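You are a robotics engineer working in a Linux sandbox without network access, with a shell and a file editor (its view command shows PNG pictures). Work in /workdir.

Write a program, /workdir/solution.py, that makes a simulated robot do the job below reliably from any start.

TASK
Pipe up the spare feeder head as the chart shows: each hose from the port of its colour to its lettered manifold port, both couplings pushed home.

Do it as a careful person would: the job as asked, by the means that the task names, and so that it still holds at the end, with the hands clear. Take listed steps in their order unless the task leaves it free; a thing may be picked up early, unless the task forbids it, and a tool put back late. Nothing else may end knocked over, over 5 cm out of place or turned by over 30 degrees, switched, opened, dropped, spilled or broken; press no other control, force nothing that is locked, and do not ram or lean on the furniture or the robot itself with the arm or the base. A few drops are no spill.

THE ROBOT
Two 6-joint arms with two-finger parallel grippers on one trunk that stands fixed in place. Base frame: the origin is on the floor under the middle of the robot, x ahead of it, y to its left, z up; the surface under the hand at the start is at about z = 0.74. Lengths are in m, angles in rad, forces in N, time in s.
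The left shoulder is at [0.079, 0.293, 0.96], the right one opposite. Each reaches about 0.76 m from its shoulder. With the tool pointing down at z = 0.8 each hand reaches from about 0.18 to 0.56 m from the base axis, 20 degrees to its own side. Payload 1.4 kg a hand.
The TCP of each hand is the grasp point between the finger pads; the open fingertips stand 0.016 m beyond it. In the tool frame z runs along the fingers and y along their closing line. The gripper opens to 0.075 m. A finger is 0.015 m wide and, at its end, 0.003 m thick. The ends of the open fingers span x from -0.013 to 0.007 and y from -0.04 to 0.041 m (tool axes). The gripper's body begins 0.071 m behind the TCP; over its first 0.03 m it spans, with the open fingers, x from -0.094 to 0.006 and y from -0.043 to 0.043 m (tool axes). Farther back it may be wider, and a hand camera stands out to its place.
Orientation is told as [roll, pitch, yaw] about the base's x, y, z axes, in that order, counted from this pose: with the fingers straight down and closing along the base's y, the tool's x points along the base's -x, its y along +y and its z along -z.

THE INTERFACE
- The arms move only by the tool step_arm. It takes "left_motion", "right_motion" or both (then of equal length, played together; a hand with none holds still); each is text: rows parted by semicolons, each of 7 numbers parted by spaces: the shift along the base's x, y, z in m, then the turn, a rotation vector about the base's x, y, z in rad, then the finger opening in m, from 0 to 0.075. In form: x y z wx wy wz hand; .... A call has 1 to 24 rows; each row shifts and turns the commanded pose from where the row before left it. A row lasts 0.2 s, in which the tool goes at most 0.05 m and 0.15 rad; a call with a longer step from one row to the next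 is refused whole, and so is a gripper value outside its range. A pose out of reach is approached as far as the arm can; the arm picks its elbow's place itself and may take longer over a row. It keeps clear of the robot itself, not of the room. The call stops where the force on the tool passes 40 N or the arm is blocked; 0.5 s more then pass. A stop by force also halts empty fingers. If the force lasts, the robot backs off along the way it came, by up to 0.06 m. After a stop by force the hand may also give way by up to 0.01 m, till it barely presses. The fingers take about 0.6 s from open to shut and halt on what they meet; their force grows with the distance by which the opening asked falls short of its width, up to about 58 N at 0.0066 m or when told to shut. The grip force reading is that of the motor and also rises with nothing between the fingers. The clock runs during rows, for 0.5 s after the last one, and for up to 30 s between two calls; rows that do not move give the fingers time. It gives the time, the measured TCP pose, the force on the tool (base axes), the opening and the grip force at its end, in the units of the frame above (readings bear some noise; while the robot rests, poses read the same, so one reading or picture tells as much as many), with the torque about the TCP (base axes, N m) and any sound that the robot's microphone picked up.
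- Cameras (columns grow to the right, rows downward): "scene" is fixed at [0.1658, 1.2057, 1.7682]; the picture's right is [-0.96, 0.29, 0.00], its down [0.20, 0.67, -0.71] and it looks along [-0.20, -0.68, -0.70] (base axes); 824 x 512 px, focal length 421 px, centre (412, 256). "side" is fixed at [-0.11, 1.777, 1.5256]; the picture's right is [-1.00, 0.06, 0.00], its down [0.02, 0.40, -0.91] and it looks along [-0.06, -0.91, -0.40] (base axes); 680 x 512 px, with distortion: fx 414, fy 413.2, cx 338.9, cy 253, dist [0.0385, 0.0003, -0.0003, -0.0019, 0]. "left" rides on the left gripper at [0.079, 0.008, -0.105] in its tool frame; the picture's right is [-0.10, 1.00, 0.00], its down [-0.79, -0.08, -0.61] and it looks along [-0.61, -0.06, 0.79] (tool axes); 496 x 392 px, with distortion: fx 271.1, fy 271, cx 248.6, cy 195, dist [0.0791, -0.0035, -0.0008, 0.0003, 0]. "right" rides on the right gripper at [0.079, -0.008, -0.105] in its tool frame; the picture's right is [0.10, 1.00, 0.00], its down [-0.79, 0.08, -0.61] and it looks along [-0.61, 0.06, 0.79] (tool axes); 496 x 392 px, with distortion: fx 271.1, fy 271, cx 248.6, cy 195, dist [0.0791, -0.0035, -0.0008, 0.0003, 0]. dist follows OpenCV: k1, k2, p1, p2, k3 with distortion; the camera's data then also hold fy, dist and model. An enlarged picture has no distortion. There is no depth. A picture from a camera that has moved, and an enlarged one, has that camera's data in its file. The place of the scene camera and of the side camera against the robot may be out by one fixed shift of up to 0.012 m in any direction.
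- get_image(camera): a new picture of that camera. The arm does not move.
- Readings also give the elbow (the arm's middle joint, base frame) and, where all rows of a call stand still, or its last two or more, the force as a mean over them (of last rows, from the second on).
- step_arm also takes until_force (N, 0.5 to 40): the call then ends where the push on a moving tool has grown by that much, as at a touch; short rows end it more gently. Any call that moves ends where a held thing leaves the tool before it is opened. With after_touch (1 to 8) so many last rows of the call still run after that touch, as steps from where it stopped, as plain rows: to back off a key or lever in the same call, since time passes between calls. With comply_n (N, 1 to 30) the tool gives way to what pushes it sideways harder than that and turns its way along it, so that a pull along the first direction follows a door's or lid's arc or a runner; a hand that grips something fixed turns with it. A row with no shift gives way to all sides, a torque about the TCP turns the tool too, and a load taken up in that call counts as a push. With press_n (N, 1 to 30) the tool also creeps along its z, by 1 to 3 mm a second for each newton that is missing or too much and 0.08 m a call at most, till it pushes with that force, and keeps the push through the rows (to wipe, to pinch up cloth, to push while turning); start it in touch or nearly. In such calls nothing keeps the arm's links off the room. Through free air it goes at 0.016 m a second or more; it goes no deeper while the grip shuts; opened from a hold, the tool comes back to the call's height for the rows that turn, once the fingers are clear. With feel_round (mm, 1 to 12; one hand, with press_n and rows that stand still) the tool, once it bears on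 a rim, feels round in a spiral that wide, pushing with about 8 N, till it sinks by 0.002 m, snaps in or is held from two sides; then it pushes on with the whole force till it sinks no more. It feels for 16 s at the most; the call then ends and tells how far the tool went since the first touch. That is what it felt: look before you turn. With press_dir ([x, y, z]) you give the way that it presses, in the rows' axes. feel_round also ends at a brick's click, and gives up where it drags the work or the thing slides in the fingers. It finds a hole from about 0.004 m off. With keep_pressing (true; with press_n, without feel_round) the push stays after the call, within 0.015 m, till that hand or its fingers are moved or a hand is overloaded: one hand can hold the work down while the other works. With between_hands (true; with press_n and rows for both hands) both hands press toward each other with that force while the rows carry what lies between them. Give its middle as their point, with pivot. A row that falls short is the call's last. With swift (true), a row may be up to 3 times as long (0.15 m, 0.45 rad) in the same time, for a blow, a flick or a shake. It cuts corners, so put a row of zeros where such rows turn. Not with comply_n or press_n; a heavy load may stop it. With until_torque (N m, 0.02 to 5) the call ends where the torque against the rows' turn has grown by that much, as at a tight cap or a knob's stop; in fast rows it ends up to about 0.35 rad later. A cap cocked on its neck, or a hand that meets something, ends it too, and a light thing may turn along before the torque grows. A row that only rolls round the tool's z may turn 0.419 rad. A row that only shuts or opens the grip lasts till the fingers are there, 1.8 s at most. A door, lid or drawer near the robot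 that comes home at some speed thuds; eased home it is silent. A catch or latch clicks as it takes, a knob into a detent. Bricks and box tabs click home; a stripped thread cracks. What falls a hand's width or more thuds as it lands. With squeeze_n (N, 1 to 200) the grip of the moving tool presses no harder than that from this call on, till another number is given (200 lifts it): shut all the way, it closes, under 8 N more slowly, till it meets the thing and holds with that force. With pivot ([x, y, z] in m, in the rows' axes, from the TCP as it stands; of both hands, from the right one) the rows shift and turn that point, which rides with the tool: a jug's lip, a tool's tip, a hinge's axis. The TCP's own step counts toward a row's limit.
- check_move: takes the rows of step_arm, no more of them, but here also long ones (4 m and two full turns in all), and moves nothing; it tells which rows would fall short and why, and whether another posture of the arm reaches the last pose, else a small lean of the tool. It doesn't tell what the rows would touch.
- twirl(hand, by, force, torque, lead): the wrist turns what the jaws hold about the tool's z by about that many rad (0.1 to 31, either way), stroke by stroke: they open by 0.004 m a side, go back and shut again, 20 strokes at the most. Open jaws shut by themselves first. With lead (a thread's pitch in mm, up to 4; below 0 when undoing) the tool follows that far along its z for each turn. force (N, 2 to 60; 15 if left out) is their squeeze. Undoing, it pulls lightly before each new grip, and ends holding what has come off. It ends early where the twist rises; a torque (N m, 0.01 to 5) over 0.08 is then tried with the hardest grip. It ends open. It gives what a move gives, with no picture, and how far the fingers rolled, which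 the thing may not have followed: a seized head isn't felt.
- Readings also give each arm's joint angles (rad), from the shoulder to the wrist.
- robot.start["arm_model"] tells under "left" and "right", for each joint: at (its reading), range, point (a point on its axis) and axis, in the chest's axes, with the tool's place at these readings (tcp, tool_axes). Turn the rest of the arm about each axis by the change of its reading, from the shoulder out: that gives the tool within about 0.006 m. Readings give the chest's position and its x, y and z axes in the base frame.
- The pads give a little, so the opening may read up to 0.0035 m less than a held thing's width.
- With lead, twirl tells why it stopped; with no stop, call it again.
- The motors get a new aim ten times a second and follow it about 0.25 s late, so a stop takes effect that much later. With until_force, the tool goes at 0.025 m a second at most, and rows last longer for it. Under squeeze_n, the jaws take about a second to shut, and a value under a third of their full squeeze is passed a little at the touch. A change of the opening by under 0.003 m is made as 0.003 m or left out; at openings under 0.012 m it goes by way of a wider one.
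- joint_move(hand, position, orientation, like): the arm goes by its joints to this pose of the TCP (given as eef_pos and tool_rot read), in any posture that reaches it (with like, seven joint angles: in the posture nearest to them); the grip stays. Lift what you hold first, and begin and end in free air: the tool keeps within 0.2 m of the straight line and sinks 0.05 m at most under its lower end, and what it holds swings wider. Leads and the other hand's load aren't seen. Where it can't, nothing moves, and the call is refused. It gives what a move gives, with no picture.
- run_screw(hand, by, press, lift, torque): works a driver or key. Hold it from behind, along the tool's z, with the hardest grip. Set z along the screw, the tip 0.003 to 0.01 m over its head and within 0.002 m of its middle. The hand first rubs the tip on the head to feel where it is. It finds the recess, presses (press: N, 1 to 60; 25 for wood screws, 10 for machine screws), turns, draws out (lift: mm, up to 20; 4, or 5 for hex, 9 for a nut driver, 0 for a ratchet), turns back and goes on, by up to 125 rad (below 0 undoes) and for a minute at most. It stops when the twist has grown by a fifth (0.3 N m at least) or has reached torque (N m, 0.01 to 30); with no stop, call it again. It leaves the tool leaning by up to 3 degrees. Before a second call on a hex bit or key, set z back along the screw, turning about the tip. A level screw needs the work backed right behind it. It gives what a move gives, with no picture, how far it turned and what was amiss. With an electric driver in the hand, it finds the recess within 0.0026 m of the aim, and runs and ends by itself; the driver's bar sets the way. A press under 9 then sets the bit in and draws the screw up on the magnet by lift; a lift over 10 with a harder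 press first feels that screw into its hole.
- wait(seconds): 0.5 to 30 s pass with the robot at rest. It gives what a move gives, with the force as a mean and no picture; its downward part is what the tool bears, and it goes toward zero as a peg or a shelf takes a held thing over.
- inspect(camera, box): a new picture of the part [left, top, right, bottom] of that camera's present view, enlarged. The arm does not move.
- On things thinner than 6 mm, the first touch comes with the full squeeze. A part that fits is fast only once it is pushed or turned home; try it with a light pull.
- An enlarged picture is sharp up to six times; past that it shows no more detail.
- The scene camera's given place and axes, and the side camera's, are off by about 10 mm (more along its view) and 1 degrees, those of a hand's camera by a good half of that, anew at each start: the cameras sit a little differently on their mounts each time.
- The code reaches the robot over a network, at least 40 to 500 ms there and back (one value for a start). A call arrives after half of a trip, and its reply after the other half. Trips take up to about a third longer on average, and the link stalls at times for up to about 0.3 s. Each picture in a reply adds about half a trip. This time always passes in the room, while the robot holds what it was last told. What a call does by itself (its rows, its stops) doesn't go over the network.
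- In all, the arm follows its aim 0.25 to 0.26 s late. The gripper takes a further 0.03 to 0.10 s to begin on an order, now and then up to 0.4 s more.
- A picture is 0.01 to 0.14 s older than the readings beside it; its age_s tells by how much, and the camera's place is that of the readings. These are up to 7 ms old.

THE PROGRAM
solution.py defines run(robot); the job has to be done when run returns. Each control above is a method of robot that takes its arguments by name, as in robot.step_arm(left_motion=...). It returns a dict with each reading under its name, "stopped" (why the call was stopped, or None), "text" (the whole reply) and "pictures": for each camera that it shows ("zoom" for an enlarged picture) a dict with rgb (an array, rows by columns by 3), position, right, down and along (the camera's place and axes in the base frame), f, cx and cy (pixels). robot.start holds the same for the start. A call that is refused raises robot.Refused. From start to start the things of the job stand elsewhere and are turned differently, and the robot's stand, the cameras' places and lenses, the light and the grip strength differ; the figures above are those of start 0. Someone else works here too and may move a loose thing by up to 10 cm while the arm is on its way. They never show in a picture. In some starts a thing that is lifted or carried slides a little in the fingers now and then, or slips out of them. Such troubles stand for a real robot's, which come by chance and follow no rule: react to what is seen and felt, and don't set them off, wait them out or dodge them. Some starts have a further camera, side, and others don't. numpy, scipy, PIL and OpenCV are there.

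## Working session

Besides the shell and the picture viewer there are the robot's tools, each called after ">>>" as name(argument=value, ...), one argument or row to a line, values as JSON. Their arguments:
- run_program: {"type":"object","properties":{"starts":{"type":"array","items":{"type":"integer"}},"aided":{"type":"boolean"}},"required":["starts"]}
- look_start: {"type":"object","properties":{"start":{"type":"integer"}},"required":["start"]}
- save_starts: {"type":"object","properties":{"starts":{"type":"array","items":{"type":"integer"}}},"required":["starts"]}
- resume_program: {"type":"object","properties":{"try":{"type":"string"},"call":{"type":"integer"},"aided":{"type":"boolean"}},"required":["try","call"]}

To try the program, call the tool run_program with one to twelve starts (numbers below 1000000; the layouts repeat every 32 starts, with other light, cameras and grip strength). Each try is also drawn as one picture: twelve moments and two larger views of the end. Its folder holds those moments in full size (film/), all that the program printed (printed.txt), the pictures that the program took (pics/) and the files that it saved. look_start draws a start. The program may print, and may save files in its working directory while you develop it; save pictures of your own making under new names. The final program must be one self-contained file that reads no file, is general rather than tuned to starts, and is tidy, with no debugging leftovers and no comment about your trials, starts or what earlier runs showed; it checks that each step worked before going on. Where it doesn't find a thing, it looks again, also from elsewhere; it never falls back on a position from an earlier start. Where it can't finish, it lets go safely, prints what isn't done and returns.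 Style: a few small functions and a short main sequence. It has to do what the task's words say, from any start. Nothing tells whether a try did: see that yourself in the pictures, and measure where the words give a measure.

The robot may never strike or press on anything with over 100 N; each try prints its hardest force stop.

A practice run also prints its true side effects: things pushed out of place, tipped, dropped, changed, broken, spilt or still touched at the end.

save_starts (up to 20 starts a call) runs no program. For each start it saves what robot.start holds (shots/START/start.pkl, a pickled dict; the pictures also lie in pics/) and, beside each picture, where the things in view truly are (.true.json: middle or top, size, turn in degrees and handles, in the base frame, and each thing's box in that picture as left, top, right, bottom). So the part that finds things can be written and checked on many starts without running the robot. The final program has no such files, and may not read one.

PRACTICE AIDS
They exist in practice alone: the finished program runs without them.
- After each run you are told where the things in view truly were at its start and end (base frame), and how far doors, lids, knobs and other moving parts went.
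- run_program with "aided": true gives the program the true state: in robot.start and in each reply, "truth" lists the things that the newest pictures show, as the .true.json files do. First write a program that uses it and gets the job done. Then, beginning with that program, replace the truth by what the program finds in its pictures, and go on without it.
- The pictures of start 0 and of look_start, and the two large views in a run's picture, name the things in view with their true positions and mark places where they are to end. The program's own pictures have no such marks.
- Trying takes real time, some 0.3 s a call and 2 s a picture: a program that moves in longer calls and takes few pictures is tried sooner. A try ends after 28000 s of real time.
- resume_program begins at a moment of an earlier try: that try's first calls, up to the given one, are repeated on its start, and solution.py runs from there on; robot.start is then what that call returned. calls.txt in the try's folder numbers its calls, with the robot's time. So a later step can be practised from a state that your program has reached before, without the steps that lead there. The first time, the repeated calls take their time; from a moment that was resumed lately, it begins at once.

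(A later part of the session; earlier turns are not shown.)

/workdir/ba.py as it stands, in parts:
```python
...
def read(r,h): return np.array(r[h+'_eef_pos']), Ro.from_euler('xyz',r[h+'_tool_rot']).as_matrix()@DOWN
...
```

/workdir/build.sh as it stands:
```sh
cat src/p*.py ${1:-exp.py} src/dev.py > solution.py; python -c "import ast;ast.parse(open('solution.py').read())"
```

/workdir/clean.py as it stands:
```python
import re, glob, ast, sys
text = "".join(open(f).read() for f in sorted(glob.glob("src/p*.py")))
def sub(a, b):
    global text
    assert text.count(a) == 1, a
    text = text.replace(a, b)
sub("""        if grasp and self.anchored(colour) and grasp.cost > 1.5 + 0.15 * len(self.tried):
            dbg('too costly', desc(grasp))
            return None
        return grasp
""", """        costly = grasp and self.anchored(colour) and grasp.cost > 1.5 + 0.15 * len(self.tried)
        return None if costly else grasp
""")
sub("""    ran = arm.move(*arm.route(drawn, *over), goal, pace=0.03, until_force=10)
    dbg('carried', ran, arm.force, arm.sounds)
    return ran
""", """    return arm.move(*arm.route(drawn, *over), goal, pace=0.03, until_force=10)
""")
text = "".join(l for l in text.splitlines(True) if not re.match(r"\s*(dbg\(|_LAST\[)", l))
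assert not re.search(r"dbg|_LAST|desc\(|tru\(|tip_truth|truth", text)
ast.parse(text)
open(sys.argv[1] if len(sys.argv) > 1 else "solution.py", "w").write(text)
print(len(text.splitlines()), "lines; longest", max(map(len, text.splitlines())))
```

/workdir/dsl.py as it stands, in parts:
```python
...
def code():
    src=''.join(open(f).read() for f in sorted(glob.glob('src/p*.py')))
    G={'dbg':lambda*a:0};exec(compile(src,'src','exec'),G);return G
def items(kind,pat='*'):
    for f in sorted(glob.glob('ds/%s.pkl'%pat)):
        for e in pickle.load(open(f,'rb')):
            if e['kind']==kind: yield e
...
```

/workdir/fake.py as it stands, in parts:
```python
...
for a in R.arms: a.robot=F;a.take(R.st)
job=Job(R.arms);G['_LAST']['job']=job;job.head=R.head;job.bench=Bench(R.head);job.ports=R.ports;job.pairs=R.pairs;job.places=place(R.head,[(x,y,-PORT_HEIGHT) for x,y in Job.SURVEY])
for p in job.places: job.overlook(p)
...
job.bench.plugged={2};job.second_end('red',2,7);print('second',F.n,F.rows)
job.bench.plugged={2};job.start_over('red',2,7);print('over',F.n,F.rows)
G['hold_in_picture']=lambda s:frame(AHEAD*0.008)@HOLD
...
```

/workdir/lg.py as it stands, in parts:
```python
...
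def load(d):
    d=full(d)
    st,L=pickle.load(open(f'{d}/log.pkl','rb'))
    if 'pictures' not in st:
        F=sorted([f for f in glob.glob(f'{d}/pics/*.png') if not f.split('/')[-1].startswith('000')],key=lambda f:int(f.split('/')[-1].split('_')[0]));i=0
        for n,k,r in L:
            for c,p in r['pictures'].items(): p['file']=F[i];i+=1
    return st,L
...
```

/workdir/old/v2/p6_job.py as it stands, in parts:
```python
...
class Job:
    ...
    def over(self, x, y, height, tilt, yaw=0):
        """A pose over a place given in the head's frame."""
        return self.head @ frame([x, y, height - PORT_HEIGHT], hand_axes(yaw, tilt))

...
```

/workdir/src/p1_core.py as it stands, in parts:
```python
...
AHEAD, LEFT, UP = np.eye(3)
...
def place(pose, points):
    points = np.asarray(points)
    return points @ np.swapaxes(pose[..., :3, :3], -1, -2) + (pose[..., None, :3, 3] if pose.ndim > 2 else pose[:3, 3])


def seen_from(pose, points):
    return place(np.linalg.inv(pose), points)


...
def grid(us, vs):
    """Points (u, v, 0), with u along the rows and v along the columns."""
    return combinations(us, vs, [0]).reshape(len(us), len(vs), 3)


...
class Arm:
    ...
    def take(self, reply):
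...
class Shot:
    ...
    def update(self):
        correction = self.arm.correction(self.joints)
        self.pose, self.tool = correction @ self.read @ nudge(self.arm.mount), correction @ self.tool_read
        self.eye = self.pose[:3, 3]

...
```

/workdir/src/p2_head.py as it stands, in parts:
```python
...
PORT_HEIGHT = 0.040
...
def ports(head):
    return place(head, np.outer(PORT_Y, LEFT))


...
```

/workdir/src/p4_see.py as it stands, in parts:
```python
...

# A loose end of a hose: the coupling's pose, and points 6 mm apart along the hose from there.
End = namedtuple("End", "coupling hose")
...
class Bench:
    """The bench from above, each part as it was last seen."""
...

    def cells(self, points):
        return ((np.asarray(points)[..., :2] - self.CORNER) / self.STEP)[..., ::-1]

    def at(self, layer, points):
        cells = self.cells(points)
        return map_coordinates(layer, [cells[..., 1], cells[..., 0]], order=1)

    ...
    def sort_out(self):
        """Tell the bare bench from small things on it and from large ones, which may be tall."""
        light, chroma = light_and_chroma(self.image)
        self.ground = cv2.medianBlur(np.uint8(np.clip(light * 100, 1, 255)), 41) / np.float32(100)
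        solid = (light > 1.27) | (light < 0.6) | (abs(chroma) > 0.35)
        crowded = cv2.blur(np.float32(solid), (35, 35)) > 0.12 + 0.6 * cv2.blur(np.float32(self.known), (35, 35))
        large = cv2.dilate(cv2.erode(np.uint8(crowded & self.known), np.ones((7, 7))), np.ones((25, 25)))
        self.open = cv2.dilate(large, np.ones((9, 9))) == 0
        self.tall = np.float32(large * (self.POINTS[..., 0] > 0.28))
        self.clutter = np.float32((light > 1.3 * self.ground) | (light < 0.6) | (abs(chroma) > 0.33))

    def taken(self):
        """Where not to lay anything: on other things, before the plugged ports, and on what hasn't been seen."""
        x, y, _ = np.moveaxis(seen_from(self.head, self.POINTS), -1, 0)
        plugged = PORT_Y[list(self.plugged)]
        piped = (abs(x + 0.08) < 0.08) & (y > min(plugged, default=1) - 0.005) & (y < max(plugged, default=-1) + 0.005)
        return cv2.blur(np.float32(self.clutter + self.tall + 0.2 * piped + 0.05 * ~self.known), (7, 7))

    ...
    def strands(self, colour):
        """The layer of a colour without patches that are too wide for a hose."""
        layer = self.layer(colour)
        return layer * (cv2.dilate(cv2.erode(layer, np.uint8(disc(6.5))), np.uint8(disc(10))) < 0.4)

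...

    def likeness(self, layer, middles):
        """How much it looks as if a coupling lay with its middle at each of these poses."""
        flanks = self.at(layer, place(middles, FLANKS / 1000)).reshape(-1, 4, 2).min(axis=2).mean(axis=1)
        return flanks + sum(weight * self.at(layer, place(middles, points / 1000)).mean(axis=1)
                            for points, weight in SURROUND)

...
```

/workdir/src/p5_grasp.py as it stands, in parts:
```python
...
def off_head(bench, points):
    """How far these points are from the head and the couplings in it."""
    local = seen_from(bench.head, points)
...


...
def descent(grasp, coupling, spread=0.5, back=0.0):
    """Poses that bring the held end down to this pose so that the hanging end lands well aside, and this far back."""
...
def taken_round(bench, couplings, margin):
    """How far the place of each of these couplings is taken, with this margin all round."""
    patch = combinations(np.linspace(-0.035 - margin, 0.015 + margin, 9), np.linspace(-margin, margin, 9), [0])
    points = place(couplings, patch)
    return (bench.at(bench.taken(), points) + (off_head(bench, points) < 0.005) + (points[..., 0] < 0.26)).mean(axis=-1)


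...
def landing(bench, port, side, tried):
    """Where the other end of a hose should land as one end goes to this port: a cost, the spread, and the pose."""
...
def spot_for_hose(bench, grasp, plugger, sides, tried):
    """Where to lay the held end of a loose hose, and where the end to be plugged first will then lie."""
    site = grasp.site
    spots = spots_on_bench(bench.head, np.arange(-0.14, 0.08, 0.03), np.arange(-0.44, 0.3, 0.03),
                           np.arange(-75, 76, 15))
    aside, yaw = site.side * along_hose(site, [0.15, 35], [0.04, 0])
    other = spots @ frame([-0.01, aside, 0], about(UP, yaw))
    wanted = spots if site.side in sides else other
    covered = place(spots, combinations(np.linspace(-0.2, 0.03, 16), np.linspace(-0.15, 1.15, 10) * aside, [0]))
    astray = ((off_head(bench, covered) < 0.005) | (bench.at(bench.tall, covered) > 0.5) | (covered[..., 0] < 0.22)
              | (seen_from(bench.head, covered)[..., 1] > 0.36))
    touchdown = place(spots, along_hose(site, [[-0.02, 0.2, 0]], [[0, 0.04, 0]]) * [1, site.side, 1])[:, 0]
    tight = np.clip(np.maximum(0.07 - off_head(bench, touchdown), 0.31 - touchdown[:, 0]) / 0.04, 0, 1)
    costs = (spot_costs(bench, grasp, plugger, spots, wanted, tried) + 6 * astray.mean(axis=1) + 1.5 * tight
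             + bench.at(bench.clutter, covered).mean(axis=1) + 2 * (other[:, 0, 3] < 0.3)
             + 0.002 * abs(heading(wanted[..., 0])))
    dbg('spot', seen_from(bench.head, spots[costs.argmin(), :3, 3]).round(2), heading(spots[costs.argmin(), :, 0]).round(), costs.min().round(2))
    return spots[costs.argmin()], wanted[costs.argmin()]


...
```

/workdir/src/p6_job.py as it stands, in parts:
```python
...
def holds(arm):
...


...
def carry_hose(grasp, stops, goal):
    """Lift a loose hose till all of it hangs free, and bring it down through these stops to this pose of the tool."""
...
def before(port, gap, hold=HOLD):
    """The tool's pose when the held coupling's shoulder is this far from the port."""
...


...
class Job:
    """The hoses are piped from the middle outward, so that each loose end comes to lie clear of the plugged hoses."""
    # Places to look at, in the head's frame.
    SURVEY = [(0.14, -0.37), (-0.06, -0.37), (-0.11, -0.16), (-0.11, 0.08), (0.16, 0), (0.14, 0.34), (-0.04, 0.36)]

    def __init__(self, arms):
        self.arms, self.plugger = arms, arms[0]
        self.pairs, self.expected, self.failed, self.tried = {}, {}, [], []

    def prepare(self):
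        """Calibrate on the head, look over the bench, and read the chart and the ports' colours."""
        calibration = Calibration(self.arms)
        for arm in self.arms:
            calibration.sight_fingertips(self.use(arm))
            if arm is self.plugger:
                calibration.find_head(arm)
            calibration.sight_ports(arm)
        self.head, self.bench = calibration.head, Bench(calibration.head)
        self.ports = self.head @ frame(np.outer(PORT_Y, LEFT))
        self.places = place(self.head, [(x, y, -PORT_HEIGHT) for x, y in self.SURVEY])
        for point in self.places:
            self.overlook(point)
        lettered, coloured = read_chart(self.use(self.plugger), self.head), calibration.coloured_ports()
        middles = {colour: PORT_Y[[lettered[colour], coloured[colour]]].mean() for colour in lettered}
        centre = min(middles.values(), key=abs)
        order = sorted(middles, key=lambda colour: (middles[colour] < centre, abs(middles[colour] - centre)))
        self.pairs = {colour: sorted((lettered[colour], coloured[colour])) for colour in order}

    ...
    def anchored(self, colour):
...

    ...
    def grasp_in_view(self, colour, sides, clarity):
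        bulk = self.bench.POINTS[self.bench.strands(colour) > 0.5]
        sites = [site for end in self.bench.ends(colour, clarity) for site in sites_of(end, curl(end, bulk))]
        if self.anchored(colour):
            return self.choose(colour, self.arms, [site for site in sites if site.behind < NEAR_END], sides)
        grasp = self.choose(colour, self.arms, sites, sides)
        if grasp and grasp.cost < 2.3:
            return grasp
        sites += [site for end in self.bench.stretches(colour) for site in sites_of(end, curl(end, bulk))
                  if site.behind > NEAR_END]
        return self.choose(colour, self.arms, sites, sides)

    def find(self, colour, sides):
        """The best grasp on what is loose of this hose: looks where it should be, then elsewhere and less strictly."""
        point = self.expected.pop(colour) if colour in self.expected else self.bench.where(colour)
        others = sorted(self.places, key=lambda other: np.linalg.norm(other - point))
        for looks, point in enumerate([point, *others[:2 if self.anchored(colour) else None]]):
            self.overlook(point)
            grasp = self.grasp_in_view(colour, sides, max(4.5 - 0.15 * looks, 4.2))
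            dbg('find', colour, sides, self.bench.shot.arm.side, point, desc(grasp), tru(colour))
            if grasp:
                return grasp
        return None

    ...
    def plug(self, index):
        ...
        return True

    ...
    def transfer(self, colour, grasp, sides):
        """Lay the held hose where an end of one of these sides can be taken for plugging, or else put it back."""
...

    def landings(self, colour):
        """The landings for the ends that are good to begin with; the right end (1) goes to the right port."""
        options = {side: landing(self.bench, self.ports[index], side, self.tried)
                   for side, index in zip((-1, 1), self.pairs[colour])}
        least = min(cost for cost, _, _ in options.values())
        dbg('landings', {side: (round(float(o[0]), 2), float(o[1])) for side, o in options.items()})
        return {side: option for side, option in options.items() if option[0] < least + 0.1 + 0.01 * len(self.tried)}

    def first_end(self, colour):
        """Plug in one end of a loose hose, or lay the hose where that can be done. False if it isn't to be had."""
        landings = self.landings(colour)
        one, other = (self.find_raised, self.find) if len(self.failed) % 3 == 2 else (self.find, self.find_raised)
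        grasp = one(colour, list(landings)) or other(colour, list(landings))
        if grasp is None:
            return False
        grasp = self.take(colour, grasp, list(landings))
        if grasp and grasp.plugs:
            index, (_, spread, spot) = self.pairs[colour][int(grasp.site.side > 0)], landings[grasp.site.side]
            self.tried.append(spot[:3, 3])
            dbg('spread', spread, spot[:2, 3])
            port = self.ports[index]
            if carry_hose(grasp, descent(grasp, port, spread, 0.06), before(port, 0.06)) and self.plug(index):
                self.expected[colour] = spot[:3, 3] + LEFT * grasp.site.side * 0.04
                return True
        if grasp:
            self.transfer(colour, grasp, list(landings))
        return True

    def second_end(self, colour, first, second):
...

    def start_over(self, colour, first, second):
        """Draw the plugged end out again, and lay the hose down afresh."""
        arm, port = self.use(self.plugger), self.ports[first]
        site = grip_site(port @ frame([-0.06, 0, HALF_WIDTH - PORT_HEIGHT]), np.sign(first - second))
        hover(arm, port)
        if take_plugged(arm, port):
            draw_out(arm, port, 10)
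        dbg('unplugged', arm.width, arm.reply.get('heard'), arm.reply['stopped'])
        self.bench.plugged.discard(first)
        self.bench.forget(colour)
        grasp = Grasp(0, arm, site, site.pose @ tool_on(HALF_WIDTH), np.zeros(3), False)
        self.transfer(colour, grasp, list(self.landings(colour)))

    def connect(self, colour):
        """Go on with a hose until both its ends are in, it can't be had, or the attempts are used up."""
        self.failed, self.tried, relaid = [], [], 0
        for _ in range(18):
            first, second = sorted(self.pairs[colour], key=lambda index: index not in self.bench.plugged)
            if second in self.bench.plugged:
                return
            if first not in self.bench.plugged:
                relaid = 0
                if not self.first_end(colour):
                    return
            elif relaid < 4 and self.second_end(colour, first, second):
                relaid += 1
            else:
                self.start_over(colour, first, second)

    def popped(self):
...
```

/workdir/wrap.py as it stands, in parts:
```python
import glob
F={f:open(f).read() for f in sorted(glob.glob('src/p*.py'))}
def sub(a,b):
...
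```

View /workdir/v/a.png

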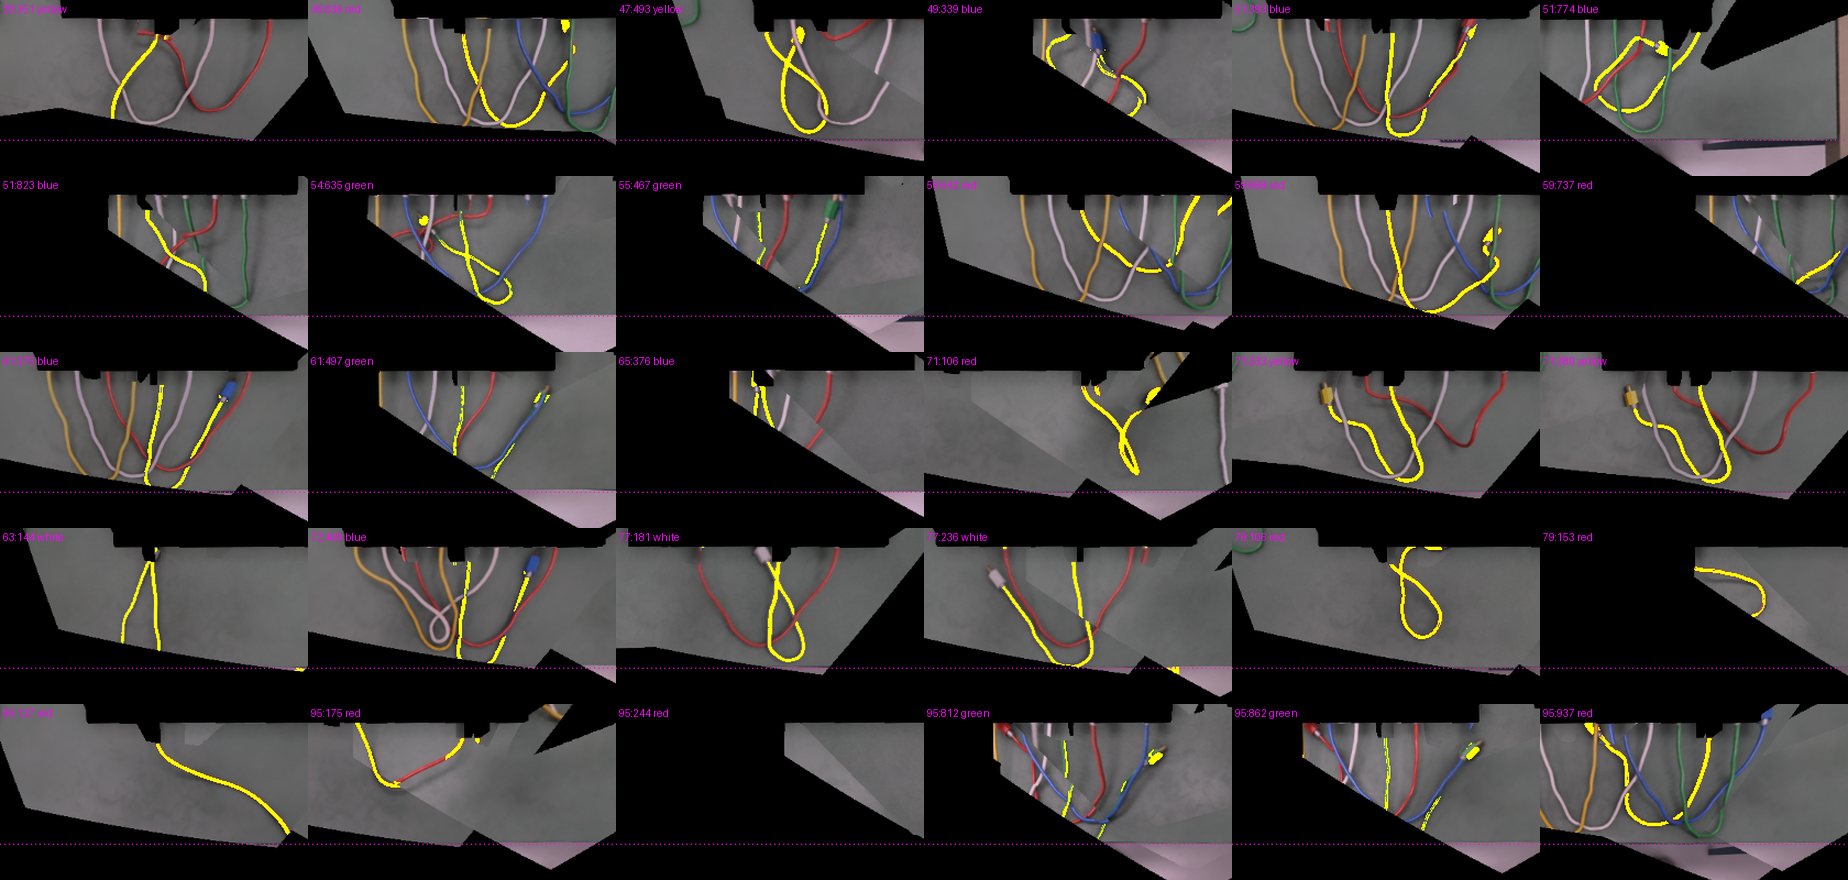

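```bash
cd /workdir && cat > ed.py <<'EOF'
import glob
F={f:open(f).read() for f in sorted(glob.glob('src/p*.py'))}
def sub(a,b):
    hit=[f for f in F if a in F[f]]
    assert len(hit)==1 and F[hit[0]].count(a)==1,a
    F[hit[0]]=F[hit[0]].replace(a,b)
def save():
    for f,t in F.items(): open(f,'w').write(t)
EOF
cat > e1.py <<'EOF'
from ed import *
sub('''    def cells(self, points):
''','''    def inland(self, points):
        """How far these points are from the bench's front edge."""
        return seen_from(self.head, points)[..., 0] + BENCH_DEPTH

    def cells(self, points):
''')
sub('''# A loose end of a hose: the coupling's pose''','''# How deep the bench is in front of the ports.
BENCH_DEPTH = 0.235

# A loose end of a hose: the coupling's pose''')
sub("large * (self.POINTS[..., 0] > 0.28))","large * (self.inland(self.POINTS) > 0.033))")
sub('''    def likeness(self, layer, middles):
''','''    def runs_off(self, colour):
        """Whether this plugged hose runs on to the front edge, rather than turning back toward the head."""
        band = place(self.head, grid(np.arange(-0.18, -0.08, 0.002), np.arange(-0.45, 0.4, self.STEP)))
        legs = (np.diff(np.int8(self.at(self.strands(colour), band) > 0.4)) > 0).sum(axis=1)
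        dbg('legs', np.bincount(legs))
        return np.mean(legs == 1) > 0.7

    def likeness(self, layer, middles):
''')
sub('''    return (bench.at(bench.taken(), points) + (off_head(bench, points) < 0.005) + (points[..., 0] < 0.26)).mean(axis=-1)
''','''    astray = (off_head(bench, points) < 0.005) | (bench.inland(points) < 0.013)
    return (bench.at(bench.taken(), points) + astray).mean(axis=-1)
''')
sub('''    astray = ((off_head(bench, covered) < 0.005) | (bench.at(bench.tall, covered) > 0.5) | (covered[..., 0] < 0.22)
              | (seen_from(bench.head, covered)[..., 1] > 0.36))
''','''    astray = ((off_head(bench, covered) < 0.005) | (bench.at(bench.tall, covered) > 0.5)
              | (bench.inland(covered) < -0.027) | (seen_from(bench.head, covered)[..., 1] > 0.36))
''')
sub("0.31 - touchdown[:, 0])","0.063 - bench.inland(touchdown))")
sub("2 * (other[:, 0, 3] < 0.3)","2 * (bench.inland(other[:, :3, 3]) < 0.053)")
sub('''(0.14, 0.34), (-0.04, 0.36)]
''','''(0.14, 0.34), (-0.04, 0.36)]
    FRONT_EDGE = [(-0.19, 0.22), (-0.19, -0.02), (-0.19, -0.2)]
''')
sub('''        self.places = place(self.head, [(x, y, -PORT_HEIGHT) for x, y in self.SURVEY])
        for point in self.places:
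''','''        self.places = place(self.head, [(x, y, -PORT_HEIGHT) for x, y in self.SURVEY + self.FRONT_EDGE])
        for point in self.places[:len(self.SURVEY)]:
''')
sub('''        for looks, point in enumerate([point, *others[:2 if self.anchored(colour) else None]]):
''','''        if self.anchored(colour):
            others = [other for other in others if other[0] < self.head[0, 3]][:4]
        for looks, point in enumerate([point, *others]):
''')
sub('''    def first_end(self, colour):
''','''    def plug_first(self, colour, grasp, ahead=0.0):
        """Plug in the held end of a loose hose, so that its other end lands in the clear, or this much farther ahead."""
        side = grasp.site.side
        index = self.pairs[colour][int(side > 0)]
        port = self.ports[index]
        _, spread, spot = landing(self.bench, port, side, self.tried)
        self.tried.append(spot[:3, 3])
        self.expected[colour] = spot[:3, 3] + LEFT * side * 0.04
        dbg('spread', spread, spot[:2, 3], ahead)
        return carry_hose(grasp, descent(grasp, port, spread, 0.06 - ahead), before(port, 0.06)) and self.plug(index)

    def first_end(self, colour):
''')
sub('''        landings = self.landings(colour)
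        one, other = (self.find_raised, self.find) if len(self.failed) % 3 == 2 else (self.find, self.find_raised)
        grasp = one(colour, list(landings)) or other(colour, list(landings))
        if grasp is None:
            return False
        grasp = self.take(colour, grasp, list(landings))
        if grasp and grasp.plugs:
            index, (_, spread, spot) = self.pairs[colour][int(grasp.site.side > 0)], landings[grasp.site.side]
            self.tried.append(spot[:3, 3])
            dbg('spread', spread, spot[:2, 3])
            port = self.ports[index]
            if carry_hose(grasp, descent(grasp, port, spread, 0.06), before(port, 0.06)) and self.plug(index):
                self.expected[colour] = spot[:3, 3] + LEFT * grasp.site.side * 0.04
                return True
        if grasp:
            self.transfer(colour, grasp, list(landings))
        return True
''','''        sides = self.good_sides(colour)
        one, other = (self.find_raised, self.find) if len(self.failed) % 3 == 2 else (self.find, self.find_raised)
        grasp = one(colour, sides) or other(colour, sides)
        if grasp is None:
            return False
        grasp = self.take(colour, grasp, sides)
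        if grasp and not (grasp.plugs and self.plug_first(colour, grasp)):
            self.transfer(colour, grasp, sides)
        return True
''')
sub('''    def landings(self, colour):
        """The landings for the ends that are good to begin with; the right end (1) goes to the right port."""
        options = {side: landing(self.bench, self.ports[index], side, self.tried)
                   for side, index in zip((-1, 1), self.pairs[colour])}
        least = min(cost for cost, _, _ in options.values())
        dbg('landings', {side: (round(float(o[0]), 2), float(o[1])) for side, o in options.items()})
        return {side: option for side, option in options.items() if option[0] < least + 0.1 + 0.01 * len(self.tried)}
''','''    def good_sides(self, colour):
        """The ends that are good to begin with, as the other can land in the clear; the right end is 1."""
        costs = {side: landing(self.bench, self.ports[index], side, self.tried)[0]
                 for side, index in zip((-1, 1), self.pairs[colour])}
        dbg('landings', {side: round(float(cost), 2) for side, cost in costs.items()})
        return [side for side, cost in costs.items() if cost < min(costs.values()) + 0.1 + 0.01 * len(self.tried)]
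''')
sub('''    def start_over(self, colour, first, second):
        """Draw the plugged end out again, and lay the hose down afresh."""
''','''    def start_over(self, colour, first, second, ahead):
        """Draw the plugged end out again. Then land the other end this much farther ahead, or lay the hose afresh."""
''')
sub('''        self.transfer(colour, grasp, list(self.landings(colour)))
''','''        if not (ahead and holds(arm) and self.plug_first(colour, grasp, ahead)):
            self.transfer(colour, grasp, self.good_sides(colour))
''')
sub('''        self.failed, self.tried, relaid = [], [], 0
''','''        self.failed, self.tried, relaid, ahead = [], [], 0, 0.0
''')
sub('''                relaid = 0
                if not self.first_end(colour):
''','''                if not self.first_end(colour):
''')
sub('''                self.start_over(colour, first, second)
''','''                relaid, ahead = 0, (ahead + 0.07 if ahead < 0.1 and self.bench.runs_off(colour) else 0.0)
                self.start_over(colour, first, second, ahead)
''')
save()
EOF
python e1.py && cat > t77.py <<'EOF'
import pickle,numpy as np,dsl,cv2
G=dsl.code();globals().update({k:v for k,v in G.items() if not k.startswith('__')})
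G['dbg']=lambda *a:print(*a,end=' ')
for e in pickle.load(open('ds/over.bin','rb')):
    B=Bench(e['head']);B.image=np.float32(e['image']);B.known=e['known'];B.sort_out()
    print(B.runs_off(e['col']),e['name'])
EOF
python t77.py
```

```text
legs [ 0 50] True 20:351 yellow
legs [ 0  9 41] False 36:636 red
legs [ 0  8 42] False 47:493 yellow
legs [ 0 27 14  7  2] False 49:339 blue
legs [ 0  8 42] False 51:393 blue
legs [ 0  7 43] False 51:774 blue
legs [ 0 50] True 51:823 blue
legs [ 0  9 41] False 54:635 green
legs [ 1 22 18  9] False 55:467 green
legs [13  7 30] False 59:642 red
legs [ 0  2 45  3] False 59:688 red
legs [ 8 38  4] True 59:737 red
legs [ 0  4 46] False 61:375 blue
legs [ 0 33 17] False 61:497 green
legs [32 11  7] False 65:376 blue
legs [ 0 17 31  2] False 71:106 red
legs [ 0  0 48  2] False 71:333 yellow
legs [ 0  0 47  3] False 71:389 yellow
legs [ 0  0 50] False 63:144 white
legs [ 0 21 29] False 72:409 blue
legs [ 0 11 39] False 77:181 white
legs [ 0  3 47] False 77:236 white
legs [ 0  3 47] False 79:106 red
legs [20 28  2] False 79:153 red
legs [ 0 50] True 95:127 red
legs [25 22  3] False 95:175 red
legs [50] False 95:244 red
legs [ 2 35  7  6] False 95:812 green
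legs [ 0 17 27  6] False 95:862 green
legs [ 0  6 44] False 95:937 red
```

```bash
cd /workdir && sed -i 's/np.mean(legs == 1) > 0.7/np.mean(legs == 1) > 0.8/' src/p4_see.py && sed -i "s/job.start_over('red',2,7)/job.start_over('red',2,7,0.0);job.bench.plugged={2};print(job.bench.runs_off('red'));job.start_over('red',2,7,0.14)/; s/for x,y in Job.SURVEY\]/for x,y in Job.SURVEY+Job.FRONT_EDGE]/" fake.py && timeout 560 python fake.py; python clean.py final.py && python lint.py final.py && sh build.sh
```

```text
first 81 393
second 91 443
False
over 155 793
True 167 835
secure 431 3541
[] 837
1549 lines; longest 121
long fit_edges 28
long best_grasp 29
long push 28
unused function run
undefined set()
lines >120: [(1431, 121)]
```

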